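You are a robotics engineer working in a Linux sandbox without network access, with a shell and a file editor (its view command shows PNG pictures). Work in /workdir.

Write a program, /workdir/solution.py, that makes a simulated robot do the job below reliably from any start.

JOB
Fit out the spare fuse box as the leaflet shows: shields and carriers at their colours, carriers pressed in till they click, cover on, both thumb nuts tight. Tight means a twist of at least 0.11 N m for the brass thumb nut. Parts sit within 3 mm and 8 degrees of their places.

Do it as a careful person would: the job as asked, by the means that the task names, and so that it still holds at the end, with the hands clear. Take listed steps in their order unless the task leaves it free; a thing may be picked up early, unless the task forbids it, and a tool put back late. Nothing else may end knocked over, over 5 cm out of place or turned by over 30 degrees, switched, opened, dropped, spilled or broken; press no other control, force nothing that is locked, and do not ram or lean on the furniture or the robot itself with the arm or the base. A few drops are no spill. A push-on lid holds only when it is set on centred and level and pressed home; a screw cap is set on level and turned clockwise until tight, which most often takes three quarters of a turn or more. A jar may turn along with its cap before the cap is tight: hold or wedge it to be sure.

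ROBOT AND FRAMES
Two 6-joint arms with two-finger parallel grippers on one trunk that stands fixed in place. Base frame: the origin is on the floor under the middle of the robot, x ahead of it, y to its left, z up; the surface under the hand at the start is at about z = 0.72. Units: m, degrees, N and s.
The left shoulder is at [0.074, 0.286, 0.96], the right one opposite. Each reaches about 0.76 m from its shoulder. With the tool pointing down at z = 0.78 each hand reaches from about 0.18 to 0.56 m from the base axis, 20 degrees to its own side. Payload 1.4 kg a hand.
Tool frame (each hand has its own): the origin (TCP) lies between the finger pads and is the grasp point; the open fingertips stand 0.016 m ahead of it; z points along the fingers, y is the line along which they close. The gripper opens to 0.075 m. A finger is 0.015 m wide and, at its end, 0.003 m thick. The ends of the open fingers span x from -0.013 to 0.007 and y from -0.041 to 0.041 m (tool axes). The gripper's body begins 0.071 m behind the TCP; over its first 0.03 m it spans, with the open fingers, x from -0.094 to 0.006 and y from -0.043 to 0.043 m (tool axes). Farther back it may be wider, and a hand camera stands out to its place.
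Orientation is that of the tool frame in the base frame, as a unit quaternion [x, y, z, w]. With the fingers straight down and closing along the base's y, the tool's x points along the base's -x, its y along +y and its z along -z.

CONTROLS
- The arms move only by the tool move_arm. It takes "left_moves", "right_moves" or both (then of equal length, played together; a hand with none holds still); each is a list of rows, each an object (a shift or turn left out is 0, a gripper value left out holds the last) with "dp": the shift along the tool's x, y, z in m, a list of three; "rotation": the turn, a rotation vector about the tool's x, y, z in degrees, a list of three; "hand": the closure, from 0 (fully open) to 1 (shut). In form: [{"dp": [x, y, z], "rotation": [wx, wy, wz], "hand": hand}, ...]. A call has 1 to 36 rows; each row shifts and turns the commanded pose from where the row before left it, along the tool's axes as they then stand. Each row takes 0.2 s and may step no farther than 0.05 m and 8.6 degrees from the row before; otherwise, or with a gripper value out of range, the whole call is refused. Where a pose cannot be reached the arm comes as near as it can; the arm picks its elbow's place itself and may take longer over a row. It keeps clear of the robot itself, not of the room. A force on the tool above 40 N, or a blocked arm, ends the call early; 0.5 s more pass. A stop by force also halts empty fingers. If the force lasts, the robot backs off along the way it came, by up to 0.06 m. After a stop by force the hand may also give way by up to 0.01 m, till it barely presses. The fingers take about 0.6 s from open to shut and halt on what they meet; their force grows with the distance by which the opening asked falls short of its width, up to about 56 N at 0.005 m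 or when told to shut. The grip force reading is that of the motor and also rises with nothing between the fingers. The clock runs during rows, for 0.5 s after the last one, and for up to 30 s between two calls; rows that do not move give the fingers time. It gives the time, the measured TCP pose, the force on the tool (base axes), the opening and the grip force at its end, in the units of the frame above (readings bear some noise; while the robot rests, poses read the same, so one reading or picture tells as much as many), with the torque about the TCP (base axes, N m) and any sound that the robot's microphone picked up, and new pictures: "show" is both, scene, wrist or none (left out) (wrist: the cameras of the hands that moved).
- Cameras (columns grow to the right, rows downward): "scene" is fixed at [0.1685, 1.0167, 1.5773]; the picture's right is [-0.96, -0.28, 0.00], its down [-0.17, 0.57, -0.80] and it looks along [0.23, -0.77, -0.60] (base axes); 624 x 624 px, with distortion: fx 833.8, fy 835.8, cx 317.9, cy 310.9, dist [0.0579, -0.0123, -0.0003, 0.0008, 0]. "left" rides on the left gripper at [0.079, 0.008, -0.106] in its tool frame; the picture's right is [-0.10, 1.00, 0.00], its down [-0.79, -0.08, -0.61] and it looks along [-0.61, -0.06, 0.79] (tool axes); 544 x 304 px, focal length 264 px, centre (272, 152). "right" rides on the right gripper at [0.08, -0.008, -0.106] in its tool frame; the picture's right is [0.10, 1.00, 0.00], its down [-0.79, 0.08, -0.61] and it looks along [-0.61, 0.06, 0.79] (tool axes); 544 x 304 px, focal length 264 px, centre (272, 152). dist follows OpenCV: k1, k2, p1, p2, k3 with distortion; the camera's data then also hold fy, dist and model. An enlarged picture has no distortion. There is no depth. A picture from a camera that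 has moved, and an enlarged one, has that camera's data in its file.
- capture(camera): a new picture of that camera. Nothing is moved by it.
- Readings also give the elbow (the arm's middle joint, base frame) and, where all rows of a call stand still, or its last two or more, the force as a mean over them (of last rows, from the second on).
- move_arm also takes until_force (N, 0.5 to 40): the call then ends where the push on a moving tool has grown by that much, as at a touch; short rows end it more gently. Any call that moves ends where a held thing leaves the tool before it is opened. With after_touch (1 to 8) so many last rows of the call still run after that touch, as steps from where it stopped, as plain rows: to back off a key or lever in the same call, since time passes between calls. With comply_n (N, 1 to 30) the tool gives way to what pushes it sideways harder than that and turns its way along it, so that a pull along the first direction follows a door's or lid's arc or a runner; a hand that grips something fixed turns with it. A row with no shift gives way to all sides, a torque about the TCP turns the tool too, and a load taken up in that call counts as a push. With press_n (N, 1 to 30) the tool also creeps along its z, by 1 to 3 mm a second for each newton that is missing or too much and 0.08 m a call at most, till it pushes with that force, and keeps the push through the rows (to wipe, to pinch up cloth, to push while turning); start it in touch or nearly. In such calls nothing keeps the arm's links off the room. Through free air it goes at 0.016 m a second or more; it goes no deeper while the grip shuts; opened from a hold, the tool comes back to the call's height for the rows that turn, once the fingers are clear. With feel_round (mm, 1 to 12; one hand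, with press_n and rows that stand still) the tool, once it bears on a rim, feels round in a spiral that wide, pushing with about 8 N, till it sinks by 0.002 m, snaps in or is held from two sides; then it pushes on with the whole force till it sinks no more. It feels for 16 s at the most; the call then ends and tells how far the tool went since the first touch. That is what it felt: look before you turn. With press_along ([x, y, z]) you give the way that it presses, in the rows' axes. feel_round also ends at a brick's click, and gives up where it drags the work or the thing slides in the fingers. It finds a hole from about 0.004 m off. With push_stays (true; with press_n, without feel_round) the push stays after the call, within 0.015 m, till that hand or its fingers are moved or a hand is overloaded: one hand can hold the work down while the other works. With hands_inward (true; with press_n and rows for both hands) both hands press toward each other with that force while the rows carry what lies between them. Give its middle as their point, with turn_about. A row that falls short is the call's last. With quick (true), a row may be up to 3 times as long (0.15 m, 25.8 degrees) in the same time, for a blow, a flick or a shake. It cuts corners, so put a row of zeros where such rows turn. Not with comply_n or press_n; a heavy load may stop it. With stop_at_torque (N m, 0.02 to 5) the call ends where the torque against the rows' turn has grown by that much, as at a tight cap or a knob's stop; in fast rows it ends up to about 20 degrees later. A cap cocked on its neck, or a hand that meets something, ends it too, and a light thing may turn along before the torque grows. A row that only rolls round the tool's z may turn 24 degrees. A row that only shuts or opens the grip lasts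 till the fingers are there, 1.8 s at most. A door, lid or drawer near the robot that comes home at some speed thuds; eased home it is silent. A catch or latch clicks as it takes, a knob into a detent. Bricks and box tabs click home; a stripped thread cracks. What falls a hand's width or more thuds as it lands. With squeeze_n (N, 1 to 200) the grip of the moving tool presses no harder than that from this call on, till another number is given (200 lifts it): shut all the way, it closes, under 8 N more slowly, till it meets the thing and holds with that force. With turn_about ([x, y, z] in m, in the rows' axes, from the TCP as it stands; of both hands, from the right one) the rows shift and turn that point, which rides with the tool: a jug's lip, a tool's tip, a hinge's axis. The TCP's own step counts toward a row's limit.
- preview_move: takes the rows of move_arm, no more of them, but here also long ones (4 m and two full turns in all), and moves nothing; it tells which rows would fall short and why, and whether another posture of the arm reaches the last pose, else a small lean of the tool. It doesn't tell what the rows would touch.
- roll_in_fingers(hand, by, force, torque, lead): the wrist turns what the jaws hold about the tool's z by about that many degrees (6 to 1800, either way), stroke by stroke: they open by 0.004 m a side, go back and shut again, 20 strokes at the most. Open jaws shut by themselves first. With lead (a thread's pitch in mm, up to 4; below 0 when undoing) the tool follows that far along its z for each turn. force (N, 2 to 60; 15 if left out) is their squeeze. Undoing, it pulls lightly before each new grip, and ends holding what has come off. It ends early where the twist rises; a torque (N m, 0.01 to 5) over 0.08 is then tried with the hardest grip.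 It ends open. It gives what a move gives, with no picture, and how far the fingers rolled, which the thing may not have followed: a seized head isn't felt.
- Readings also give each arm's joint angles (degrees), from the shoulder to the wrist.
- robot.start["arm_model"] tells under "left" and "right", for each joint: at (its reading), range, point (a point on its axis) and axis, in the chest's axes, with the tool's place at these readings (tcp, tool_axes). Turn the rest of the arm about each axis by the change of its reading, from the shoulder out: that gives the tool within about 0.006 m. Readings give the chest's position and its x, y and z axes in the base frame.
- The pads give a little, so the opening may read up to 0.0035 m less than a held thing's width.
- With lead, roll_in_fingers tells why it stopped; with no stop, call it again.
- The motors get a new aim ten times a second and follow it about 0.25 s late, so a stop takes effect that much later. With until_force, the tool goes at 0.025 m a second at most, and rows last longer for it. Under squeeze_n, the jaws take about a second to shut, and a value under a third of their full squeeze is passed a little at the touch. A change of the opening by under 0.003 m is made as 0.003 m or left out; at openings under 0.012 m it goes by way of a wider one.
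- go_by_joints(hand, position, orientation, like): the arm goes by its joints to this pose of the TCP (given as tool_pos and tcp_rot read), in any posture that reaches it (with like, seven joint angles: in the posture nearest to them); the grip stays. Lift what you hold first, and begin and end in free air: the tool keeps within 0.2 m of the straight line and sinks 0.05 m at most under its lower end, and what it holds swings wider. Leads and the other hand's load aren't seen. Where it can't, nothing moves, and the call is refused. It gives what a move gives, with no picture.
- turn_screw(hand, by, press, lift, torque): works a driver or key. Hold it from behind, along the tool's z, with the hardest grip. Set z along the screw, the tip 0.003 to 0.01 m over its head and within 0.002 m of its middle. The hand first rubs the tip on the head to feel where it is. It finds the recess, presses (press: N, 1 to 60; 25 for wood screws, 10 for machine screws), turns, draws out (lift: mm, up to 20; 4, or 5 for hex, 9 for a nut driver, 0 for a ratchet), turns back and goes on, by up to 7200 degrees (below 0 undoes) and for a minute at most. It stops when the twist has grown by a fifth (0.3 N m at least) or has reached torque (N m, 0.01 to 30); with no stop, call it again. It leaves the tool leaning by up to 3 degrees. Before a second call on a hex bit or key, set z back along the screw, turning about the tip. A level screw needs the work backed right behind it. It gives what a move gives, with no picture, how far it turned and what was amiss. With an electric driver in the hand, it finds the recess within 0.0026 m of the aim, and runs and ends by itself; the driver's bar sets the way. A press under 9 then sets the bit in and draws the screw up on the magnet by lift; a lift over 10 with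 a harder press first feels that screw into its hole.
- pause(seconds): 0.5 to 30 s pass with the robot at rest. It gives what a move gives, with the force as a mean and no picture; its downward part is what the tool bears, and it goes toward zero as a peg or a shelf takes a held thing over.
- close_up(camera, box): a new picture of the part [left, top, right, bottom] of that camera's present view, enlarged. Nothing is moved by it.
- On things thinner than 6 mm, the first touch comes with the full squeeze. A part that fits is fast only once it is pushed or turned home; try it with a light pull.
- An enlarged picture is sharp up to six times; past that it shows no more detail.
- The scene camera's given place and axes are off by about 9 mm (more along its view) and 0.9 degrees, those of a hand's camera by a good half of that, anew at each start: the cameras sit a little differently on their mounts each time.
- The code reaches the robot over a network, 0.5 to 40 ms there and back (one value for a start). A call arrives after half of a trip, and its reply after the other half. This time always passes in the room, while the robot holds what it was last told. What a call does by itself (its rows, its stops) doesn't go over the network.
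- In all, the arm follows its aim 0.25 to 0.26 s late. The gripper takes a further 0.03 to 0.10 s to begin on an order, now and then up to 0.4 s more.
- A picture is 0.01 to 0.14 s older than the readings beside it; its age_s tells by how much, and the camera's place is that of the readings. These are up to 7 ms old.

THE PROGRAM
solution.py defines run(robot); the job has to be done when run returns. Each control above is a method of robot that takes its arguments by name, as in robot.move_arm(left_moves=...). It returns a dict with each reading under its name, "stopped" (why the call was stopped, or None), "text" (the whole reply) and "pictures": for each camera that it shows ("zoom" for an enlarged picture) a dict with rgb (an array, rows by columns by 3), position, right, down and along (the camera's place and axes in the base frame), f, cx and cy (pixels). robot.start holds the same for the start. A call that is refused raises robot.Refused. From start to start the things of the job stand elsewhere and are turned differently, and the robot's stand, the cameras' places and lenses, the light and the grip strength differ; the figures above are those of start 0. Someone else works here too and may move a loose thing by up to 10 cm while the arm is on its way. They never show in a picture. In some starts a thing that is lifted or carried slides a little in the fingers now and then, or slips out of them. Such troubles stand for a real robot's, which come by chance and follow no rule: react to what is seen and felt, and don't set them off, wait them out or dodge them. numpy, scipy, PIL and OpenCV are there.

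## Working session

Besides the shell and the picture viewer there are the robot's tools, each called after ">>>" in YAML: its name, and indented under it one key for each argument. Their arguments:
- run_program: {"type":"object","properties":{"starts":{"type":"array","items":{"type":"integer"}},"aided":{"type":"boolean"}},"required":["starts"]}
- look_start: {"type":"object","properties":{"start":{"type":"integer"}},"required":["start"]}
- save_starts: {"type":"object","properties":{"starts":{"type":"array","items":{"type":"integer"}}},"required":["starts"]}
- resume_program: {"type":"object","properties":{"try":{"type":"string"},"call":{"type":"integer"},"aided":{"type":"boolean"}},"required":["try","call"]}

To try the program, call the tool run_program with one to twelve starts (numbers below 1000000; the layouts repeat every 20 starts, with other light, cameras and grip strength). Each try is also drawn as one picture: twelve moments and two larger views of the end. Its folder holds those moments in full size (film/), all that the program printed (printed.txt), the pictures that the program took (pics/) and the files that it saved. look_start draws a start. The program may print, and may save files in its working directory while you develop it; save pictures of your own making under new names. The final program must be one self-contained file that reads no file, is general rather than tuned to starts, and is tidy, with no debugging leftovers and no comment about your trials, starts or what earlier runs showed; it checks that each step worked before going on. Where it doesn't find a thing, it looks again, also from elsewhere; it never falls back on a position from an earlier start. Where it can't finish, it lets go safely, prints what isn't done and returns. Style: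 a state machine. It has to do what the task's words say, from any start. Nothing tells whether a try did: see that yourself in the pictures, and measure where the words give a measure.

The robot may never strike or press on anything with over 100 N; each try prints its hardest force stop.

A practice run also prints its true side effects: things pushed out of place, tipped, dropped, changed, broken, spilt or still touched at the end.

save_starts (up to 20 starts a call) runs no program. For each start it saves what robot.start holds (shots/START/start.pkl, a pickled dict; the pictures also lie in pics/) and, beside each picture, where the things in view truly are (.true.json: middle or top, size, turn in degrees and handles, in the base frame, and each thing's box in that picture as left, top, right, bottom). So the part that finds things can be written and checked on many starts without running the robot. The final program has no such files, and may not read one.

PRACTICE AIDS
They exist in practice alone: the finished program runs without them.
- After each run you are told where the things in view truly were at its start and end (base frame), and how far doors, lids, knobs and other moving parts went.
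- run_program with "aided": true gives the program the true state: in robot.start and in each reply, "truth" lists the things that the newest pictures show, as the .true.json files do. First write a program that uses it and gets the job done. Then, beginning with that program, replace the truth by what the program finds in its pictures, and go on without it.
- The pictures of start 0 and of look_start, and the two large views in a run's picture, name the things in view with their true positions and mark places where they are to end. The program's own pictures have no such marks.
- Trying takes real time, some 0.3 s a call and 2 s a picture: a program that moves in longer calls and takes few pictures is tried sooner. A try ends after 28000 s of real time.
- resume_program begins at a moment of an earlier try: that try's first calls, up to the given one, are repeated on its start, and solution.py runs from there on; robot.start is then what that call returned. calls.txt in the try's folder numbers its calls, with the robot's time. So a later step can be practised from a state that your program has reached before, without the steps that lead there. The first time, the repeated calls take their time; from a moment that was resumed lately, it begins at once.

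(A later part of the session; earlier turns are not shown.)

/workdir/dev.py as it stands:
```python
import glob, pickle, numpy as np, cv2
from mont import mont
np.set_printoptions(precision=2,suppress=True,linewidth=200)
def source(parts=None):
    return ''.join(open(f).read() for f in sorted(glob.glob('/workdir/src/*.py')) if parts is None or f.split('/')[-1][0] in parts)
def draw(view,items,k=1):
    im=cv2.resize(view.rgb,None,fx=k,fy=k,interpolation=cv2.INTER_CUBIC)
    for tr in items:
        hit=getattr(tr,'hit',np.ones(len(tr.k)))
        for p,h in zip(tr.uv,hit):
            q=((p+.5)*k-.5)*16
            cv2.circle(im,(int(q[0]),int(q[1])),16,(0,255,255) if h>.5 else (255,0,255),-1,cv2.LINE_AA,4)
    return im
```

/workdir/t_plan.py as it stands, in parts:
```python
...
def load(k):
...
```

>>> run_program:
  starts: [204,206,210,213,214,212,207,208,211,201,200,202]

```text
start 204: the program ran to its end; ended at 1232 s after 802 calls; force stops 0; side effects: none; picture: runs/048_start204/film.png
truly, at the start (base frame, m): six-way fuse base middle [0.448, -0.03, 0.755], turned -90.0 degrees; green fuse shield middle [0.39, 0.276, 0.73], turned -24.0 degrees; red fuse shield middle [0.321, 0.343, 0.73], turned -91.0 degrees; yellow fuse shield middle [0.405, 0.202, 0.73], turned -91.0 degrees; blue fuse shield middle [0.319, 0.203, 0.73], turned -91.0 degrees; white fuse shield middle [0.407, 0.342, 0.73], turned -91.0 degrees; white fuse shield middle [0.32, 0.273, 0.73], turned -91.0 degrees; fuse cover middle [0.5, 0.271, 0.75], turned -91.0 degrees; green fuse carrier middle [0.341, -0.394, 0.745], turned -92.0 degrees; red fuse carrier middle [0.431, -0.257, 0.745], turned -92.0 degrees; yellow fuse carrier middle [0.345, -0.254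, 0.745], turned -92.0 degrees; blue fuse carrier middle [0.48, -0.339, 0.734], turned 47.0 degrees; white fuse carrier middle [0.343, -0.324, 0.745], turned -92.0 degrees; white fuse carrier middle [0.427, -0.397, 0.745], turned -92.0 degrees; brass thumb nut middle [0.527, -0.3, 0.73], turned 75.0 degrees; brass thumb nut middle [0.514, -0.369, 0.73], turned -92.0 degrees
truly, at the end (base frame, m): six-way fuse base middle [0.449, -0.03, 0.755], turned -90.0 degrees; fuse cover middle [0.45, -0.006, 0.766], turned -90.0 degrees; brass thumb nut middle [0.449, 0.101, 0.787], turned 62.0 degrees; brass thumb nut middle [0.449, -0.111, 0.787], turned -96.0 degrees; fuse carrier tray middle [0.435, -0.327, 0.731], turned -92.0 degrees; fuse shield tray middle [0.412, 0.272, 0.728], turned -91.0 degrees

start 206: the program ran to its end; ended at 1396 s after 884 calls; force stops 0; side effects: none; picture: runs/048_start206/film.png
truly, at the start (base frame, m): six-way fuse base middle [0.467, 0.015, 0.755], turned -84.0 degrees; green fuse shield middle [0.478, 0.332, 0.73], turned -93.0 degrees; red fuse shield middle [0.396, 0.406, 0.73], turned -93.0 degrees; yellow fuse shield middle [0.474, 0.262, 0.73], turned -93.0 degrees; blue fuse shield middle [0.388, 0.267, 0.73], turned -93.0 degrees; white fuse shield middle [0.482, 0.402, 0.73], turned -93.0 degrees; white fuse shield middle [0.392, 0.337, 0.73], turned -93.0 degrees; fuse cover middle [0.572, 0.327, 0.75], turned -93.0 degrees; green fuse carrier middle [0.404, -0.362, 0.745], turned -87.0 degrees; red fuse carrier middle [0.483, -0.217, 0.745], turned -87.0 degrees; yellow fuse carrier middle [0.397, -0.222, 0.745], turned -87.0 degrees; blue fuse carrier middle [0.532, -0.303,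 0.734], turned 4.0 degrees; white fuse carrier middle [0.4, -0.292, 0.745], turned -87.0 degrees; white fuse carrier middle [0.49, -0.357, 0.745], turned -87.0 degrees; brass thumb nut middle [0.561, -0.208, 0.73], turned -37.0 degrees; brass thumb nut middle [0.574, -0.323, 0.73], turned -87.0 degrees
truly, at the end (base frame, m): six-way fuse base middle [0.468, 0.015, 0.755], turned -85.0 degrees; fuse cover middle [0.466, 0.039, 0.766], turned -85.0 degrees; brass thumb nut middle [0.476, -0.066, 0.787], turned -13.0 degrees; brass thumb nut middle [0.456, 0.145, 0.787], turned -90.0 degrees; fuse carrier tray middle [0.494, -0.287, 0.731], turned -87.0 degrees; fuse shield tray middle [0.484, 0.332, 0.728], turned -93.0 degrees
fit: the white carrier is not seen in the fingers

start 210: the program ran to its end; ended at 1402 s after 931 calls; force stops 0; side effects: none; picture: runs/048_start210/film.png
truly, at the start (base frame, m): six-way fuse base middle [0.49, -0.031, 0.755], turned -87.0 degrees; green fuse shield middle [0.451, 0.281, 0.73], turned -176.0 degrees; red fuse shield middle [0.387, 0.352, 0.73], turned -88.0 degrees; yellow fuse shield middle [0.478, 0.215, 0.73], turned -88.0 degrees; blue fuse shield middle [0.392, 0.212, 0.73], turned -88.0 degrees; white fuse shield middle [0.473, 0.355, 0.73], turned -88.0 degrees; white fuse shield middle [0.389, 0.282, 0.73], turned -88.0 degrees; fuse cover middle [0.569, 0.289, 0.75], turned -88.0 degrees; green fuse carrier middle [0.396, -0.405, 0.745], turned -90.0 degrees; red fuse carrier middle [0.482, -0.265, 0.745], turned -90.0 degrees; yellow fuse carrier middle [0.396, -0.265, 0.745], turned -90.0 degrees; blue fuse carrier middle [0.533, -0.313, 0.734], turned -171.0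 degrees; white fuse carrier middle [0.396, -0.335, 0.745], turned -90.0 degrees; white fuse carrier middle [0.482, -0.405, 0.745], turned -90.0 degrees; brass thumb nut middle [0.573, -0.266, 0.73], turned 0.0 degrees; brass thumb nut middle [0.568, -0.375, 0.73], turned -90.0 degrees
truly, at the end (base frame, m): six-way fuse base middle [0.491, -0.031, 0.755], turned -87.0 degrees; fuse cover middle [0.49, -0.006, 0.766], turned -87.0 degrees; brass thumb nut middle [0.495, -0.112, 0.787], turned 1.0 degrees; brass thumb nut middle [0.484, 0.1, 0.787], turned -91.0 degrees; fuse carrier tray middle [0.489, -0.335, 0.731], turned -90.0 degrees; fuse shield tray middle [0.481, 0.285, 0.728], turned -88.0 degrees
fit: the white shield does not go into its pocket

start 213: the program ran to its end; ended at 1506 s after 1016 calls; force stops 0; side effects: none; picture: runs/048_start213/film.png
truly, at the start (base frame, m): six-way fuse base middle [0.482, 0.12, 0.755], turned -88.0 degrees; green fuse shield middle [0.501, 0.41, 0.73], turned -62.0 degrees; red fuse shield middle [0.406, 0.49, 0.73], turned -89.0 degrees; yellow fuse shield middle [0.495, 0.351, 0.73], turned -89.0 degrees; blue fuse shield middle [0.409, 0.35, 0.73], turned -89.0 degrees; white fuse shield middle [0.492, 0.491, 0.73], turned -89.0 degrees; white fuse shield middle [0.408, 0.42, 0.73], turned -89.0 degrees; fuse cover middle [0.588, 0.423, 0.75], turned -89.0 degrees; green fuse carrier middle [0.396, -0.255, 0.745], turned -90.0 degrees; red fuse carrier middle [0.482, -0.115, 0.745], turned -90.0 degrees; yellow fuse carrier middle [0.396, -0.115, 0.745], turned -90.0 degrees; blue fuse carrier middle [0.528, -0.184, 0.734], turned 179.0 degrees; white fuse carrier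 middle [0.396, -0.185, 0.745], turned -90.0 degrees; white fuse carrier middle [0.482, -0.255, 0.745], turned -90.0 degrees; brass thumb nut middle [0.545, -0.122, 0.73], turned -81.0 degrees; brass thumb nut middle [0.568, -0.225, 0.73], turned -90.0 degrees
truly, at the end (base frame, m): six-way fuse base middle [0.483, 0.12, 0.755], turned -87.0 degrees; fuse cover middle [0.482, 0.145, 0.766], turned -87.0 degrees; brass thumb nut middle [0.487, 0.039, 0.787], turned -74.0 degrees; fuse shield tray middle [0.5, 0.422, 0.728], turned -89.0 degrees; fuse carrier tray middle [0.489, -0.185, 0.731], turned -90.0 degrees
fit: the blue carrier does not go into the rack
fit: the blue carrier does not go into the rack
fit: the blue carrier does not go into the rack

start 214: the program ran to its end; ended at 1314 s after 916 calls; force stops 0; side effects: none; picture: runs/048_start214/film.png
truly, at the start (base frame, m): six-way fuse base middle [0.422, 0.177, 0.755], turned -96.0 degrees; green fuse shield middle [0.407, 0.495, 0.73], turned -9.0 degrees; red fuse shield middle [0.338, 0.554, 0.73], turned -87.0 degrees; yellow fuse shield middle [0.432, 0.42, 0.73], turned -87.0 degrees; blue fuse shield middle [0.346, 0.415, 0.73], turned -87.0 degrees; white fuse shield middle [0.423, 0.559, 0.73], turned -87.0 degrees; white fuse shield middle [0.342, 0.485, 0.73], turned -87.0 degrees; fuse cover middle [0.521, 0.495, 0.75], turned -87.0 degrees; green fuse carrier middle [0.333, -0.189, 0.745], turned -95.0 degrees; red fuse carrier middle [0.431, -0.058, 0.745], turned -95.0 degrees; yellow fuse carrier middle [0.346, -0.05, 0.745], turned -95.0 degrees; blue fuse carrier middle [0.474, -0.148, 0.734], turned -37.0 degrees; white fuse carrier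 middle [0.339, -0.12, 0.745], turned -95.0 degrees; white fuse carrier middle [0.419, -0.197, 0.745], turned -95.0 degrees; brass thumb nut middle [0.514, -0.095, 0.73], turned -95.0 degrees; brass thumb nut middle [0.518, -0.171, 0.73], turned -105.0 degrees
truly, at the end (base frame, m): six-way fuse base middle [0.422, 0.178, 0.755], turned -96.0 degrees; fuse cover middle [0.425, 0.203, 0.766], turned -96.0 degrees; brass thumb nut middle [0.436, 0.308, 0.787], turned -34.0 degrees; brass thumb nut middle [0.414, 0.097, 0.787], turned -69.0 degrees; fuse shield tray middle [0.434, 0.49, 0.728], turned -87.0 degrees; fuse carrier tray middle [0.431, -0.128, 0.731], turned -95.0 degrees
pick: the fingers do not get down to the white carrier
fit: the white carrier does not go into its shield
fit: the white carrier does not go into its shield

start 212: the program ran to its end; ended at 1071 s after 724 calls; force stops 0; side effects: none; picture: runs/048_start212/film.png
truly, at the start (base frame, m): six-way fuse base middle [0.479, 0.119, 0.755], turned -88.0 degrees; green fuse shield middle [0.465, 0.425, 0.73], turned -89.0 degrees; red fuse shield middle [0.378, 0.493, 0.73], turned -89.0 degrees; yellow fuse shield middle [0.467, 0.355, 0.73], turned -89.0 degrees; blue fuse shield middle [0.381, 0.353, 0.73], turned -89.0 degrees; white fuse shield middle [0.464, 0.495, 0.73], turned -89.0 degrees; white fuse shield middle [0.379, 0.423, 0.73], turned -89.0 degrees; fuse cover middle [0.559, 0.426, 0.75], turned -89.0 degrees; green fuse carrier middle [0.4, -0.25, 0.745], turned -88.0 degrees; red fuse carrier middle [0.482, -0.107, 0.745], turned -88.0 degrees; yellow fuse carrier middle [0.396, -0.11, 0.745], turned -88.0 degrees; blue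 fuse carrier middle [0.513, -0.186, 0.745], turned -83.0 degrees; white fuse carrier middle [0.398, -0.18, 0.745], turned -88.0 degrees; white fuse carrier middle [0.486, -0.247, 0.745], turned -88.0 degrees; brass thumb nut middle [0.569, -0.134, 0.73], turned -88.0 degrees; brass thumb nut middle [0.571, -0.214, 0.73], turned -88.0 degrees
truly, at the end (base frame, m): six-way fuse base middle [0.481, 0.119, 0.755], turned -88.0 degrees; green fuse shield middle [0.477, 0.225, 0.746], turned -88.0 degrees; red fuse shield middle [0.478, 0.192, 0.746], turned -88.0 degrees; yellow fuse shield middle [0.479, 0.161, 0.746], turned -88.0 degrees; blue fuse shield middle [0.48, 0.129, 0.746], turned -88.0 degrees; white fuse shield middle [0.481, 0.097, 0.746], turned -88.0 degrees; white fuse shield middle [0.483, 0.064, 0.746], turned -88.0 degrees; fuse cover middle [0.559, 0.426, 0.75], turned -89.0 degrees; green fuse carrier middle [0.477, 0.225, 0.755], turned -88.0 degrees; red fuse carrier middle [0.478, 0.192, 0.755], turned -88.0 degrees; yellow fuse carrier middle [0.479, 0.161, 0.754], turned -88.0 degrees; blue fuse carrier middle [0.48, 0.129, 0.755], turned -88.0 degrees; white fuse carrier middle [0.379, 0.097, 0.73], turned 47.0 degrees; white fuse carrier middle [0.482, 0.096, 0.754], turned -88.0 degrees; brass thumb nut middle [0.57, -0.135, 0.73], turned -88.0 degrees; brass thumb nut middle [0.572, -0.215, 0.73], turned -88.0 degrees
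fit: the white carrier is not seen in the fingers
fit: the white carrier is not seen in the fingers
fit: the white carrier is not seen in the fingers
fit: the white carrier does not go into the rack
fit: the white carrier does not go into the rack
fit: the white carrier does not go into the rack
fit: the white carrier is not seen in the fingers
fit: the white carrier is not seen in the fingers
fit: the white carrier is not seen in the fingers
fit: the rack is not clearly seen
fit: the rack is not clearly seen
fit: the rack is not clearly seen
not done: the white carrier in way 1
not done: the cream cover
not done: the brass nut
not done: the brass nut

start 207: the program ran to its end; ended at 1544 s after 991 calls; force stops 0; side effects: none; picture: runs/048_start207/film.png
truly, at the start (base frame, m): six-way fuse base middle [0.499, 0.064, 0.755], turned -101.0 degrees; green fuse shield middle [0.549, 0.373, 0.73], turned 12.0 degrees; red fuse shield middle [0.431, 0.441, 0.73], turned -84.0 degrees; yellow fuse shield middle [0.532, 0.312, 0.73], turned -84.0 degrees; blue fuse shield middle [0.447, 0.302, 0.73], turned -84.0 degrees; white fuse shield middle [0.517, 0.451, 0.73], turned -84.0 degrees; white fuse shield middle [0.439, 0.372, 0.73], turned -84.0 degrees; fuse cover middle [0.618, 0.391, 0.75], turned -84.0 degrees; green fuse carrier middle [0.446, -0.305, 0.745], turned -90.0 degrees; red fuse carrier middle [0.532, -0.165, 0.745], turned -90.0 degrees; yellow fuse carrier middle [0.446, -0.165, 0.745], turned -90.0 degrees; blue fuse carrier middle [0.532, -0.235, 0.745], turned -90.0 degrees; white fuse carrier middle [0.446, -0.235, 0.745], turned -90.0 degrees; white fuse carrier middle [0.532, -0.305, 0.745], turned -90.0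 degrees; brass thumb nut middle [0.618, -0.195, 0.73], turned -90.0 degrees; brass thumb nut middle [0.618, -0.275, 0.73], turned -90.0 degrees
truly, at the end (base frame, m): six-way fuse base middle [0.5, 0.065, 0.755], turned -101.0 degrees; fuse cover middle [0.505, 0.089, 0.766], turned -101.0 degrees; brass thumb nut middle [0.485, -0.015, 0.787], turned -77.0 degrees; brass thumb nut middle [0.524, 0.193, 0.787], turned -113.0 degrees; fuse shield tray middle [0.531, 0.382, 0.728], turned -84.0 degrees; fuse carrier tray middle [0.539, -0.235, 0.731], turned -90.0 degrees

start 208: the program ran to its end; ended at 1748 s after 1123 calls; force stops 0; side effects: none; picture: runs/048_start208/film.png
truly, at the start (base frame, m): six-way fuse base middle [0.489, 0.129, 0.755], turned -93.0 degrees; green fuse shield middle [0.491, 0.416, 0.73], turned 158.0 degrees; red fuse shield middle [0.396, 0.5, 0.73], turned -90.0 degrees; yellow fuse shield middle [0.482, 0.36, 0.73], turned -90.0 degrees; blue fuse shield middle [0.396, 0.36, 0.73], turned -90.0 degrees; white fuse shield middle [0.482, 0.5, 0.73], turned -90.0 degrees; white fuse shield middle [0.396, 0.43, 0.73], turned -90.0 degrees; fuse cover middle [0.576, 0.43, 0.75], turned -90.0 degrees; green fuse carrier middle [0.395, -0.268, 0.745], turned -84.0 degrees; red fuse carrier middle [0.466, -0.12, 0.745], turned -84.0 degrees; yellow fuse carrier middle [0.381, -0.129, 0.745], turned -84.0 degrees; blue fuse carrier middle [0.473, -0.19, 0.745], turned -84.0 degrees; white fuse carrier middle [0.388, -0.199, 0.745], turned -84.0 degrees; white fuse carrier middle [0.48, -0.26, 0.745], turned -84.0 degrees; brass thumb nut middle [0.555, -0.141, 0.73], turned -84.0 degrees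; brass thumb nut middle [0.563, -0.221, 0.73], turned -84.0 degrees
truly, at the end (base frame, m): six-way fuse base middle [0.489, 0.13, 0.755], turned -92.0 degrees; fuse cover middle [0.49, 0.154, 0.766], turned -92.0 degrees; brass thumb nut middle [0.494, 0.261, 0.787], turned -82.0 degrees; brass thumb nut middle [0.486, 0.049, 0.787], turned -80.0 degrees; fuse shield tray middle [0.488, 0.43, 0.728], turned -90.0 degrees; fuse carrier tray middle [0.48, -0.189, 0.731], turned -84.0 degrees
check: the white shield in way 2 does not sit well
fit: the white carrier is not seen in the fingers
fit: the white carrier is not seen in the fingers
fit: the white carrier is not seen in the fingers
fit: the white carrier does not go into the rack
fit: the white carrier is not seen in the fingers
fit: the white carrier is not seen in the fingers
fit: the white carrier is not seen in the fingers
fit: the white carrier is not seen in the fingers
fit: the white carrier is not seen in the fingers

start 211: the program ran to its end; ended at 1523 s after 993 calls; force stops 0; side effects: none; picture: runs/048_start211/film.png
truly, at the start (base frame, m): six-way fuse base middle [0.505, 0.074, 0.755], turned -98.0 degrees; green fuse shield middle [0.505, 0.4, 0.73], turned 154.0 degrees; red fuse shield middle [0.448, 0.456, 0.73], turned -91.0 degrees; yellow fuse shield middle [0.531, 0.314, 0.73], turned -91.0 degrees; blue fuse shield middle [0.445, 0.316, 0.73], turned -91.0 degrees; white fuse shield middle [0.534, 0.454, 0.73], turned -91.0 degrees; white fuse shield middle [0.446, 0.386, 0.73], turned -91.0 degrees; fuse cover middle [0.626, 0.382, 0.75], turned -91.0 degrees; green fuse carrier middle [0.452, -0.313, 0.745], turned -86.0 degrees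; red fuse carrier middle [0.529, -0.168, 0.745], turned -86.0 degrees; yellow fuse carrier middle [0.443, -0.173, 0.745], turned -86.0 degrees; blue fuse carrier middle [0.534, -0.238, 0.745], turned -86.0 degrees; white fuse carrier middle [0.448, -0.243, 0.745], turned -86.0 degrees; white fuse carrier middle [0.538, -0.308, 0.745], turned -86.0 degrees; brass thumb nut middle [0.578, -0.164, 0.73], turned 6.0 degrees; brass thumb nut middle [0.622, -0.272, 0.73], turned -86.0 degrees
truly, at the end (base frame, m): six-way fuse base middle [0.505, 0.074, 0.755], turned -98.0 degrees; fuse cover middle [0.509, 0.098, 0.766], turned -98.0 degrees; brass thumb nut middle [0.493, -0.006, 0.787], turned 20.0 degrees; brass thumb nut middle [0.524, 0.204, 0.787], turned -85.0 degrees; fuse shield tray middle [0.538, 0.384, 0.728], turned -91.0 degrees; fuse carrier tray middle [0.541, -0.237, 0.731], turned -86.0 degrees

start 201: the program ran to its end; ended at 1346 s after 879 calls; force stops 0; side effects: none; picture: runs/048_start201/film.png
truly, at the start (base frame, m): six-way fuse base middle [0.477, 0.122, 0.755], turned -90.0 degrees; green fuse shield middle [0.499, 0.416, 0.73], turned -99.0 degrees; red fuse shield middle [0.396, 0.5, 0.73], turned -90.0 degrees; yellow fuse shield middle [0.482, 0.36, 0.73], turned -90.0 degrees; blue fuse shield middle [0.396, 0.36, 0.73], turned -90.0 degrees; white fuse shield middle [0.482, 0.5, 0.73], turned -90.0 degrees; white fuse shield middle [0.396, 0.43, 0.73], turned -90.0 degrees; fuse cover middle [0.576, 0.43, 0.75], turned -90.0 degrees; green fuse carrier middle [0.396, -0.255, 0.745], turned -90.0 degrees; red fuse carrier middle [0.482, -0.115, 0.745], turned -90.0 degrees; yellow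 fuse carrier middle [0.396, -0.115, 0.745], turned -90.0 degrees; blue fuse carrier middle [0.482, -0.185, 0.745], turned -90.0 degrees; white fuse carrier middle [0.396, -0.185, 0.745], turned -90.0 degrees; white fuse carrier middle [0.482, -0.255, 0.745], turned -90.0 degrees; brass thumb nut middle [0.571, -0.169, 0.73], turned -26.0 degrees; brass thumb nut middle [0.568, -0.225, 0.73], turned -90.0 degrees
truly, at the end (base frame, m): six-way fuse base middle [0.477, 0.123, 0.755], turned -89.0 degrees; fuse cover middle [0.477, 0.149, 0.766], turned -89.0 degrees; brass thumb nut middle [0.478, 0.042, 0.787], turned -76.0 degrees; fuse shield tray middle [0.488, 0.43, 0.728], turned -90.0 degrees; fuse carrier tray middle [0.488, -0.185, 0.731], turned -90.0 degrees

start 200: the program ran to its end; ended at 1242 s after 851 calls; force stops 0; side effects: none; picture: runs/048_start200/film.png
truly, at the start (base frame, m): six-way fuse base middle [0.458, -0.039, 0.755], turned -93.0 degrees; green fuse shield middle [0.462, 0.261, 0.73], turned -15.0 degrees; red fuse shield middle [0.384, 0.347, 0.73], turned -89.0 degrees; yellow fuse shield middle [0.473, 0.208, 0.73], turned -89.0 degrees; blue fuse shield middle [0.387, 0.207, 0.73], turned -89.0 degrees; white fuse shield middle [0.47, 0.348, 0.73], turned -89.0 degrees; white fuse shield middle [0.385, 0.277, 0.73], turned -89.0 degrees; fuse cover middle [0.565, 0.28, 0.75], turned -89.0 degrees; green fuse carrier middle [0.396, -0.405, 0.745], turned -90.0 degrees; red fuse carrier middle [0.482, -0.265, 0.745], turned -90.0 degrees; yellow fuse carrier middle [0.396, -0.265, 0.745], turned -90.0 degrees; blue fuse carrier middle [0.482, -0.335, 0.745], turned -90.0 degrees;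 white fuse carrier middle [0.396, -0.335, 0.745], turned -90.0 degrees; white fuse carrier middle [0.482, -0.405, 0.745], turned -90.0 degrees; brass thumb nut middle [0.539, -0.269, 0.73], turned -51.0 degrees; brass thumb nut middle [0.568, -0.375, 0.73], turned -90.0 degrees
truly, at the end (base frame, m): six-way fuse base middle [0.459, -0.039, 0.755], turned -93.0 degrees; fuse cover middle [0.46, -0.015, 0.766], turned -93.0 degrees; brass thumb nut middle [0.454, -0.12, 0.787], turned -83.0 degrees; brass thumb nut middle [0.466, 0.092, 0.787], turned -86.0 degrees; fuse carrier tray middle [0.488, -0.335, 0.731], turned -90.0 degrees; fuse shield tray middle [0.477, 0.279, 0.728], turned -89.0 degrees
fit: the white shield does not go into its pocket
pick: stopped in row 7 (right hand): the held thing left the tool; the commanded pose is now the measured one
the white carrier has slipped out of the fingers

start 202: the program ran to its end; ended at 1148 s after 768 calls; force stops 0; side effects: none; picture: runs/048_start202/film.png
truly, at the start (base frame, m): six-way fuse base middle [0.456, 0.014, 0.755], turned -85.0 degrees; green fuse shield middle [0.481, 0.337, 0.73], turned 57.0 degrees; red fuse shield middle [0.385, 0.405, 0.73], turned -94.0 degrees; yellow fuse shield middle [0.462, 0.26, 0.73], turned -94.0 degrees; blue fuse shield middle [0.376, 0.266, 0.73], turned -94.0 degrees; white fuse shield middle [0.471, 0.4, 0.73], turned -94.0 degrees; white fuse shield middle [0.381, 0.335, 0.73], turned -94.0 degrees; fuse cover middle [0.56, 0.324, 0.75], turned -94.0 degrees; green fuse carrier middle [0.396, -0.355, 0.745], turned -90.0 degrees; red fuse carrier middle [0.482, -0.215, 0.745], turned -90.0 degrees; yellow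 fuse carrier middle [0.396, -0.215, 0.745], turned -90.0 degrees; blue fuse carrier middle [0.482, -0.285, 0.745], turned -90.0 degrees; white fuse carrier middle [0.396, -0.285, 0.745], turned -90.0 degrees; white fuse carrier middle [0.482, -0.355, 0.745], turned -90.0 degrees; brass thumb nut middle [0.55, -0.248, 0.73], turned 46.0 degrees; brass thumb nut middle [0.568, -0.302, 0.73], turned -123.0 degrees
truly, at the end (base frame, m): six-way fuse base middle [0.457, 0.014, 0.755], turned -86.0 degrees; fuse cover middle [0.455, 0.039, 0.766], turned -86.0 degrees; brass thumb nut middle [0.463, -0.066, 0.787], turned 44.0 degrees; brass thumb nut middle [0.447, 0.145, 0.787], turned -111.0 degrees; fuse carrier tray middle [0.488, -0.285, 0.731], turned -90.0 degrees; fuse shield tray middle [0.472, 0.329, 0.728], turned -94.0 degrees
```

```bash
cd /workdir; ls runs | tail -3; grep -n -e '==' -e '!!' runs/048_start212/log.txt | tail -32 | cut -c1-120
```

```text
048_start212
048_start213
048_start214
308:== red carrier -> red carrier in way 5 left 0.1 0 10 -1
341:== yellow carrier -> yellow carrier in way 4 left 0.9 0 28 -1
374:== blue carrier -> white carrier in way 2 right 2.4 0 35 -1
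406:== blue carrier -> blue carrier in way 3 left 0.5 0 10 -1
439:== white carrier -> white carrier in way 2 right 1.7 0 35 -1
472:== white carrier -> white carrier in way 1 left 3.1 270 35 -1
495:!! the white carrier is not seen in the fingers
498:== white carrier --> white carrier in way 1 0.45113957785045505
510:!! the white carrier is not seen in the fingers
513:== white carrier --> white carrier in way 1 0.4510248856510447
525:!! the white carrier is not seen in the fingers
528:== white carrier --> rack 1.4472743100967547
548:!! the white carrier does not go into the rack
551:== white carrier --> rack 1.1003371257430898
571:!! the white carrier does not go into the rack
574:== white carrier --> rack 0.9369747741731682
597:!! the white carrier does not go into the rack
600:== white carrier --> table 1.498118109204955
605:== white carrier -> rack right 4.3 90 35 -10
642:== white carrier -> white carrier in way 1 left 2.8 270 35 -1
663:!! the white carrier is not seen in the fingers
666:== white carrier --> white carrier in way 1 0.45022639889958166
678:!! the white carrier is not seen in the fingers
681:== white carrier --> white carrier in way 1 0.45003961136884435
693:!! the white carrier is not seen in the fingers
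696:== white carrier --> rack 1.0149967690979729
700:!! the rack is not clearly seen
703:== white carrier --> rack 0.7531380371535145
707:!! the rack is not clearly seen
710:== white carrier --> rack 0.7177175627548087
714:!! the rack is not clearly seen
717:== white carrier --> table 1.4981335525149215
```

```bash
cd /workdir && awk '/white carrier in way 1/{f=1} f' runs/048_start212/log.txt | grep -v -e ' cal ' | cut -c1-130 | head -90; cat show.py
```

```text
== white carrier -> white carrier in way 1 left 3.1 270 35 -1
# pick 711.9
   see white carrier 0.81 [ 5.96 -0.24  5.64  0.61 -0.31 -0.49]
   off [-1.72 -7.75 36.36]
   see white carrier 0.83 [ 3.05  1.47 -0.04 -0.1  -0.34  0.74]
   off [ 3.65 -1.19 22.72]
   see white carrier 0.83 [ 0.13  0.23  1.14 -0.31 -0.02  0.13]
   off [-0.71  1.   21.33]
   see white carrier 0.81 [-1.44 -0.27 -1.02 -0.58  0.53 -0.88]
   off [-1.13 -0.52 -0.58]
   gap 0.0432 0.044000000000000004 41.6
   held 0.77 [-0.18  0.35 -0.17  0.77  0.13 -0.18] 0
# fit 735.6
   held 0.75 [ 0.07  1.01  0.48 -0.58 -0.12  1.05] 0
   base 0.67 3 313 [ 1.19 -0.45  1.19  0.86 -0.74  0.79]
  blade hover [-7.11 -3.85 18.67] [10.66  0.72  0.15]
   held 0.74 [ 0.02 -0.23 -0.15  0.53 -0.05  0.29] 0
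   base 0.72 3 329 [ 0.1  -1.87 -1.1  -1.05  0.47 -0.47]
  blade hover [-3.16 -1.24  5.77] [13.61 -0.52  0.64]
   held 0.71 [ 0.   -0.27 -0.03 -0.48 -0.12  0.03] 0
   base 0.77 1 326 [ 1.4   2.13  0.35  0.17  0.08 -0.01]
  blade sweep [ 1.92  3.27 -1.57] [11.31 -0.23  0.05]
   held 0.58 [ -0.45 -10.44  -3.37  -1.67  -0.16   0.27] 0
!! the white carrier is not seen in the fingers
# recover 754.2
# replan 757.5
== white carrier --> white carrier in way 1 0.45113957785045505
# fit 757.5
   held 0.75 [-0.07  0.88  0.29  0.23 -0.14  0.26] 0
   base 0.71 3 340 [-1.92 -2.    1.13  0.98 -0.62  0.37]
  blade hover [-1.77 -1.34 21.41] [11.26  0.19 -0.55]
   held 0.75 [ 0.03 -0.97 -0.35 -0.18  0.31 -0.34] 0
   base 0.73 3 310 [ 0.15 -0.24 -1.62 -1.2   0.39 -0.52]
  blade hover [-3.05  1.56  3.15] [13.12  0.25  0.4 ]
   held 0.68 [ 0.04  0.15  0.04  0.24 -0.25  0.06] 0
   base 0.77 1 327 [1.88 2.22 0.73 0.26 0.12 0.16]
  blade sweep [ 1.74  2.89 -2.18] [11.73 -0.5  -0.02]
   held 0.55 [-0.5   5.97  1.9   0.95  0.03  1.14] 0
!! the white carrier is not seen in the fingers
# recover 773.9
# replan 777.1
== white carrier --> white carrier in way 1 0.4510248856510447
# fit 777.1
   held 0.74 [ 0.02  0.59  0.23 -0.17 -0.07  0.42] 0
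   base 0.68 3 339 [-1.47 -2.2   1.91  1.31  0.14  0.1 ]
  blade hover [-3.38 -2.23 20.9 ] [10.4  -0.3   0.39]
   held 0.76 [-0.05 -0.63 -0.27  0.31  0.27 -0.65] 0
   base 0.71 3 306 [ 0.36 -0.07 -2.19 -1.55  0.   -0.28]
  blade hover [-5.53  0.28  4.63] [13.8   0.46 -0.26]
   held 0.71 [ 0.02  0.01  0.1  -0.55 -0.15  0.14] 0
   base 0.77 1 324 [ 1.04  2.2   0.17  0.19 -0.1   0.23]
  blade sweep [ 1.82  3.86 -1.7 ] [11.24 -0.08 -0.19]
   held 0.59 [-0.56 -9.37 -3.09 -1.25 -0.06  0.02] 0
!! the white carrier is not seen in the fingers
# recover 795.1
# replan 798.4
== white carrier --> rack 1.4472743100967547
# fit 798.4
   held 0.77 [ 0.01 -0.66 -0.45  0.73 -0.09 -0.15] 0
   rack 0.80 309 [ 5.39 -0.    7.91 -0.93 -0.16 -0.23]
  rack -13.918863868258892 12.811521958849786 17.999999999999993
   held 0.79 [ 0.02  0.21  0.23 -0.61 -0.13  0.21] 0
   rack 0.77 307 [ 2.11 -0.    0.36  0.06  0.1   0.03]
  rack -4.973826537197118 4.646498085326294 17.999999999999993
   held 0.83 [-0.07 -0.2  -0.   -0.37  0.2  -0.61] 0
   rack 0.82 296 [ 0.05 -0.   -0.95  0.33 -0.77 -0.08]
  rack 5.329039884474415 -3.683474475702723 17.999999999999993
   held 0.83 [-0.   -0.08 -0.   -0.1   0.12 -0.41] 0
   rack 0.80 291 [-2.72  0.    1.03 -0.33 -0.64 -0.07]
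  rack 7.016915053731448 -7.619752659958758 17.999999999999993
   held 0.83 [ 0.01 -0.11 -0.08  0.13  0.03 -0.04] 0
   rack 0.81 289 [-0.34  0.    0.32 -0.12 -0.09  0.08]
  rack 6.364219195648737 -7.8059074338377785 17.999999999999993
   held 0.83 [ 0.    0.03  0.03 -0.04 -0.05  0.07] 0
   rack 0.82 289 [-0.19 -0.   -1.02  0.14 -0.24 -0.1 ]
  rack 6.475375659318583 -7.8720044009140535 17.999999999999993
!! the white carrier does not go into the rack
# recover 818.2
# replan 821.7
== white carrier --> rack 1.1003371257430898
# fit 821.7
   held 0.81 [-0.02  0.46  0.    0.83  0.05 -0.02] 0
   rack 0.76 354 [ 0.8   0.    0.77 -0.36  0.98  0.02]
  rack -4.0447632673597065 23.11487805321006 17.999999999999968
   held 0.80 [ 0.06 -0.3  -0.   -0.59 -0.18  0.42] 0
   rack 0.79 304 [ 2.07 -0.   -0.8   0.05  0.24  0.39]
  rack -3.9216130003255834 3.662677600369351 17.999999999999968
   held 0.83 [-0.03 -0.03  0.06 -0.29  0.07 -0.29] 0
   rack 0.80 292 [ 0.7   0.    0.05  0.06  0.   -0.12]
  rack 5.234704390709475 -3.5253909576215547 17.999999999999968
from dev import *
import sys
L=pickle.load(open(glob.glob(f'runs/{sys.argv[1]}*/log.pkl')[0],'rb')); idx=[int(a) for a in sys.argv[3:]]
print(len(L))
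ims=[cv2.resize(L[i]['pic']['rgb'],(544,304),interpolation=cv2.INTER_AREA) for i in idx]
mont(ims,int(sys.argv[2]),'v/a.png')
```

```bash
cd /workdir && python3 - <<'E'
import pickle,numpy as np
L=pickle.load(open('runs/048_start212/log.pkl','rb'))
for i,l in enumerate(L):
    if i>225 and i<330: print(i,l['side'][0],'Z' if l['zoom'] else '-',(l['camera'][:3,3]*1000).round(),round(l['gap']*1000),end=' | ' if i%3 else '\n')
E
```

```text
226 r Z [ 335. -250.  807.] 32 | 227 r Z [ 337. -250.  841.] 19 | 228 r Z [335.  82. 854.] 19
229 r - [335.  82. 854.] 19 | 230 r Z [336.  81. 835.] 19 | 231 r - [336.  81. 835.] 19
232 r Z [346.  84. 833.] 19 | 233 r - [346.  84. 833.] 19 | 234 r Z [341.  96. 830.] 19
235 r - [341.  96. 830.] 19 | 236 r Z [344.  98. 864.] 25 | 237 r - [344.  98. 864.] 25
238 l Z [384. -44. 851.] 56 | 239 l Z [393. -48. 838.] 56 | 240 l Z [394. -43. 838.] 56
241 l Z [392. -43. 815.] 56 | 242 l Z [393. -43. 850.] 43 | 243 l Z [473. 188. 881.] 43
244 l - [473. 188. 881.] 43 | 245 l Z [477. 181. 871.] 43 | 246 l - [477. 181. 871.] 43
247 l Z [485. 182. 861.] 43 | 248 l - [485. 182. 861.] 43 | 249 l Z [484. 202. 831.] 43
250 l Z [481. 182. 884.] 43 | 251 l - [481. 182. 884.] 43 | 252 l Z [478. 179. 868.] 43
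253 l - [478. 179. 868.] 43 | 254 l Z [485. 182. 861.] 43 | 255 l - [485. 182. 861.] 43
256 l Z [483. 202. 830.] 43 | 257 l Z [479. 184. 884.] 43 | 258 l - [479. 184. 884.] 43
259 l Z [478. 179. 871.] 43 | 260 l - [478. 179. 871.] 43 | 261 l Z [486. 182. 861.] 43
262 l - [486. 182. 861.] 43 | 263 l Z [483. 202. 831.] 43 | 264 l Z [387. -43. 853.] 43
265 l - [387. -43. 853.] 43 | 266 l Z [397. -39. 841.] 43 | 267 l - [397. -39. 841.] 43
268 l Z [408. -43. 833.] 43 | 269 l - [408. -43. 833.] 43 | 270 l Z [404. -44. 829.] 43
271 l - [404. -44. 829.] 43 | 272 l Z [401. -44. 829.] 43 | 273 l - [401. -44. 829.] 43
274 l Z [400. -44. 827.] 43 | 275 l - [400. -44. 827.] 43 | 276 l Z [391. -42. 861.] 43
277 l - [391. -42. 861.] 43 | 278 l Z [395. -38. 839.] 43 | 279 l - [395. -38. 839.] 43
280 l Z [406. -42. 833.] 43 | 281 l - [406. -42. 833.] 43 | 282 l Z [402. -45. 827.] 43
283 l - [402. -45. 827.] 43 | 284 l Z [402. -45. 827.] 43 | 285 l - [402. -45. 827.] 43
286 l Z [400. -46. 829.] 43 | 287 l - [400. -46. 829.] 43 | 288 l Z [389. -39. 862.] 43
289 l - [389. -39. 862.] 43 | 290 l Z [392. -40. 842.] 43 | 291 l - [392. -40. 842.] 43
292 l Z [399. -43. 843.] 43 | 293 l - [399. -43. 843.] 43 | 294 l Z [407. -44. 834.] 43
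295 l - [407. -44. 834.] 43 | 296 l Z [404. -46. 828.] 43 | 297 l - [404. -46. 828.] 43
298 l Z [401. -46. 828.] 43 | 299 l - [401. -46. 828.] 43 | 300 l Z [401. -46. 828.] 43
301 l - [401. -46. 828.] 43 | 302 l - [286. 108. 956.] 52 | 303 r Z [278.   3. 839.] 56
304 r Z [273.   7. 802.] 56 | 305 r Z [274.   5. 802.] 56 | 306 r Z [270.   1. 779.] 56
307 r Z [272.   3. 816.] 43 | 308 r Z [ 375. -200.  944.] 43 | 309 r - [ 375. -200.  944.] 43
310 r Z [ 374. -196.  919.] 43 | 311 r - [ 374. -196.  919.] 43 | 312 r Z [ 374. -193.  912.] 43
313 r - [ 374. -193.  912.] 43 | 314 r Z [ 385. -193.  923.] 43 | 315 r - [ 385. -193.  923.] 43
316 r Z [ 381. -192.  920.] 43 | 317 r - [ 381. -192.  920.] 43 | 318 r Z [ 375. -193.  910.] 43
319 r - [ 375. -193.  910.] 43 | 320 r Z [ 382. -192.  897.] 43 | 321 r - [ 382. -192.  897.] 43
322 r - [ 296. -175.  957.] 54 | 323 l Z [388. -38. 854.] 56 | 324 l Z [393. -42. 835.] 56
325 l Z [394. -42. 816.] 56 | 326 l Z [394. -42. 851.] 43 | 327 l Z [480. 185. 881.] 43
328 l - [480. 185. 881.] 43 | 329 l Z [477. 178. 873.] 43 | 
```

```bash
cd /workdir && python3 show.py 048_start212 3 243 244 247 248 249 256 266 270 271
```

```text
355
```

View /workdir/v/a.png

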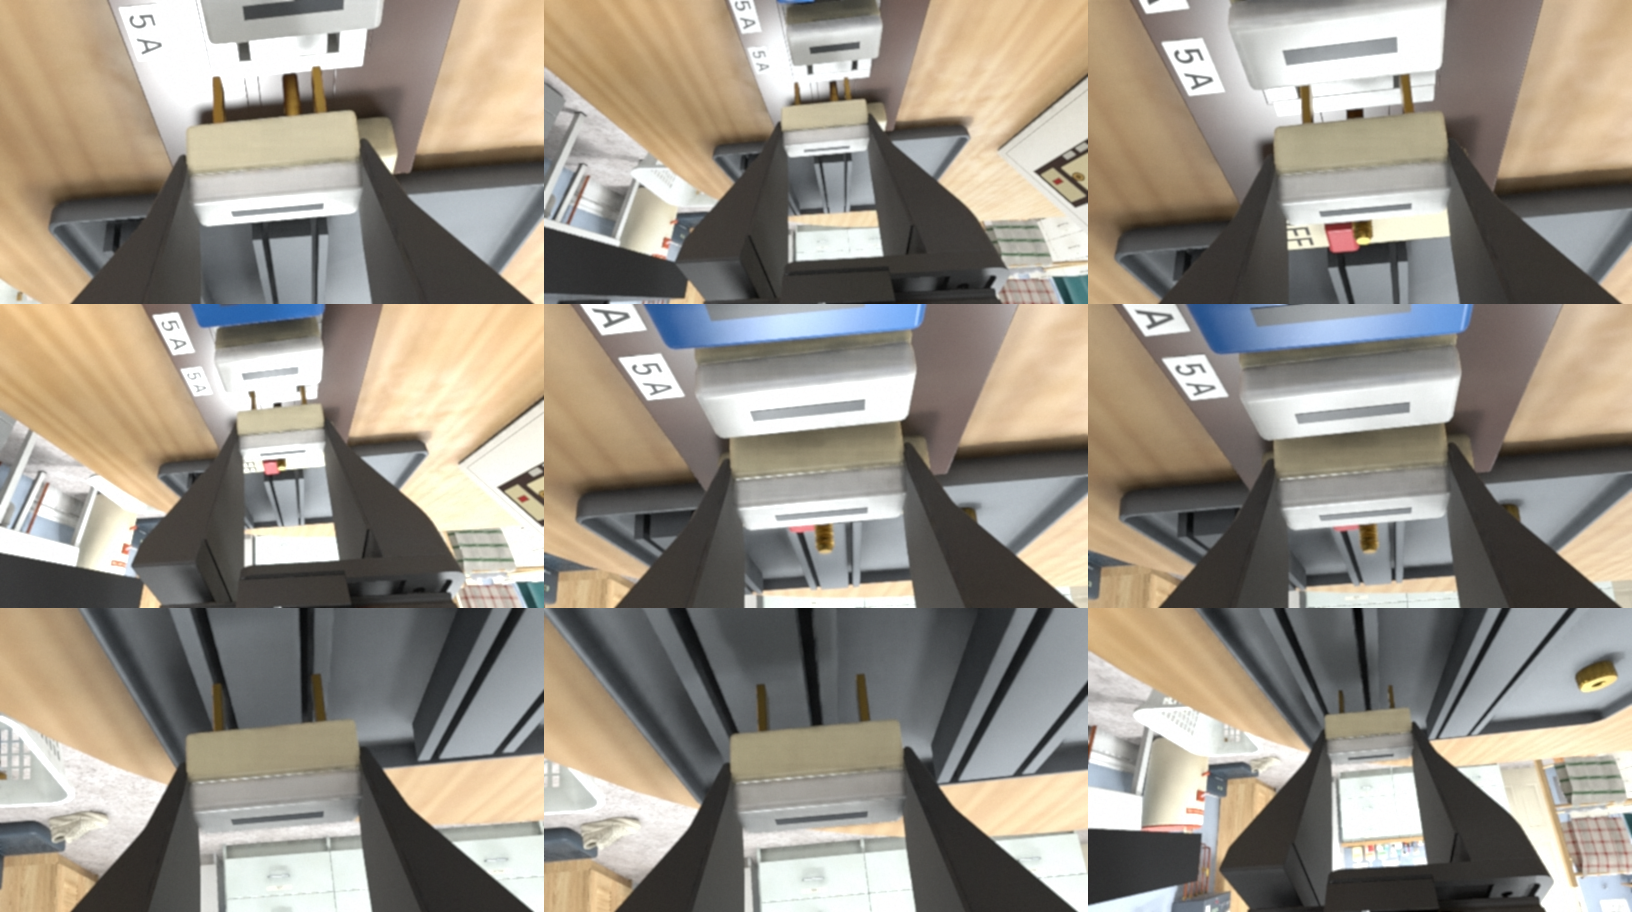

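```bash
cd /workdir && export OMP_NUM_THREADS=1 && for s in 212 208 206; do grep -n -e '@ call' -e '== white carrier' -e '!!' runs/048_start$s/log.txt | grep -B2 -A1 -e 'white carrier' | tail -40 | cut -c1-100 | head -24; echo; done; python3 - <<'E'
import pickle,numpy as np
for s in (208,):
    L=pickle.load(open(f'runs/048_start{s}/log.pkl','rb'))
    print([(i,l['side'][0]+('Z' if l['zoom'] else '-'),round(l['camera'][1,3]*1000),round(l['camera'][2,3]*1000),round(l['gap']*1000)) for i,l in enumerate(L) if 40<l['gap']*1000<45 and l['zoom'] and 230<i<400])
E
```

```text
405:@ call 420
438:@ call 454
439:== white carrier -> white carrier in way 2 right 1.7 0 35 -1
471:@ call 489
472:== white carrier -> white carrier in way 1 left 3.1 270 35 -1
495:!! the white carrier is not seen in the fingers
498:== white carrier --> white carrier in way 1 0.45113957785045505
510:!! the white carrier is not seen in the fingers
513:== white carrier --> white carrier in way 1 0.4510248856510447
525:!! the white carrier is not seen in the fingers
528:== white carrier --> rack 1.4472743100967547
548:!! the white carrier does not go into the rack
551:== white carrier --> rack 1.1003371257430898
571:!! the white carrier does not go into the rack
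574:== white carrier --> rack 0.9369747741731682
597:!! the white carrier does not go into the rack
600:== white carrier --> table 1.498118109204955
604:@ call 611
605:== white carrier -> rack right 4.3 90 35 -10
641:@ call 650
642:== white carrier -> white carrier in way 1 left 2.8 270 35 -1
663:!! the white carrier is not seen in the fingers
666:== white carrier --> white carrier in way 1 0.45022639889958166
678:!! the white carrier is not seen in the fingers

416:@ call 430
449:@ call 464
450:== white carrier -> white carrier in way 2 left 3.0 270 35 -1
480:!! the white carrier is not seen in the fingers
483:== white carrier --> white carrier in way 2 1.3649693084364696
495:!! the white carrier is not seen in the fingers
498:== white carrier --> white carrier in way 2 0.8932471577122878
510:!! the white carrier is not seen in the fingers
513:== white carrier --> rack 1.0021163472510801
563:!! the white carrier does not go into the rack
566:== white carrier --> rack 1.105752759322477
582:@ call 596
587:@ call 600
588:== white carrier -> white carrier in way 2 left 3.8 270 35 -1
612:!! the white carrier is not seen in the fingers
615:== white carrier --> white carrier in way 2 1.4642520434644886
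627:!! the white carrier is not seen in the fingers
630:== white carrier --> white carrier in way 2 0.9041052799860774
642:!! the white carrier is not seen in the fingers
645:== white carrier --> rack 0.6517002561544477
670:@ call 677
675:@ call 681
676:== white carrier -> white carrier in way 2 left 3.0 270 35 -1
699:!! the white carrier is not seen in the fingers

384:@ call 411
417:@ call 444
418:== white carrier -> white carrier in way 2 right 0.5 0 20 -1
450:@ call 477
451:== white carrier -> white carrier in way 1 right 1.6 90 10 -1
455:@ call 482
456:== white carrier -> table right 14.3 180 28 0
460:@ call 487
461:== white carrier -> rack right 4.8 270 -38 10
482:!! the white carrier is not seen in the fingers
485:== white carrier --> rack 1.2664773822774444
501:@ call 527
502:== white carrier -> white carrier in way 1 right 1.6 270 10 -1
534:@ call 560

[(231, 'lZ', -70, 845, 43), (232, 'lZ', 214, 885, 43), (234, 'lZ', 220, 859, 43), (236, 'lZ', 220, 854, 43), (238, 'lZ', 217, 858, 43), (240, 'lZ', 233, 824, 43), (242, 'lZ', 218, 858, 43), (244, 'lZ', 236, 821, 43), (245, 'lZ', 220, 875, 43), (247, 'lZ', 215, 867, 43), (249, 'lZ', 217, 852, 43), (251, 'lZ', 233, 827, 43), (252, 'lZ', 215, 880, 43), (254, 'lZ', 217, 860, 43), (256, 'lZ', 219, 852, 43), (258, 'lZ', 234, 827, 43), (259, 'lZ', -70, 846, 43), (261, 'lZ', -75, 841, 43), (263, 'lZ', -65, 823, 43), (265, 'lZ', -64, 824, 43), (267, 'lZ', -69, 823, 43), (269, 'lZ', -65, 824, 43), (271, 'lZ', -67, 825, 43), (273, 'lZ', -70, 823, 43), (275, 'lZ', -70, 834, 43), (277, 'lZ', -69, 820, 43), (279, 'lZ', -75, 817, 43), (281, 'lZ', -69, 833, 43), (283, 'lZ', -73, 833, 43), (285, 'lZ', -73, 840, 43), (287, 'lZ', -76, 834, 43), (289, 'lZ', -69, 834, 43), (291, 'lZ', -69, 853, 43), (293, 'lZ', -72, 838, 43), (295, 'lZ',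 -73, 824, 43), (297, 'lZ', -74, 814, 43), (304, 'lZ', -75, 848, 43), (305, 'lZ', 212, 883, 43), (307, 'lZ', 216, 861, 43), (309, 'lZ', 217, 856, 43), (311, 'lZ', 217, 855, 43), (313, 'lZ', 233, 823, 43), (314, 'lZ', 215, 877, 43), (316, 'lZ', 217, 863, 43), (318, 'lZ', 216, 855, 43), (320, 'lZ', 234, 824, 43), (321, 'lZ', 217, 878, 43), (323, 'lZ', 207, 875, 43), (325, 'lZ', 210, 861, 43), (327, 'lZ', 235, 824, 43), (328, 'lZ', -72, 845, 43), (330, 'lZ', -76, 837, 43), (332, 'lZ', -71, 825, 43), (334, 'lZ', -74, 838, 43), (336, 'lZ', -77, 841, 43), (338, 'lZ', -72, 818, 43), (340, 'lZ', -73, 808, 43), (348, 'lZ', -79, 859, 43), (349, 'lZ', 217, 884, 43), (351, 'lZ', 211, 871, 43), (353, 'lZ', 208, 870, 43), (355, 'lZ', 232, 835, 43), (356, 'lZ', 213, 888, 43), (358, 'lZ', 212, 872, 43), (360, 'lZ', 207, 871, 43), (362, 'lZ', 232, 833, 43), (363, 'lZ', 213, 885, 43), (365, 'lZ', 213, 872, 43), (367, 'lZ', 208, 871, 43), (369, 'lZ', 228, 839, 43)]
```

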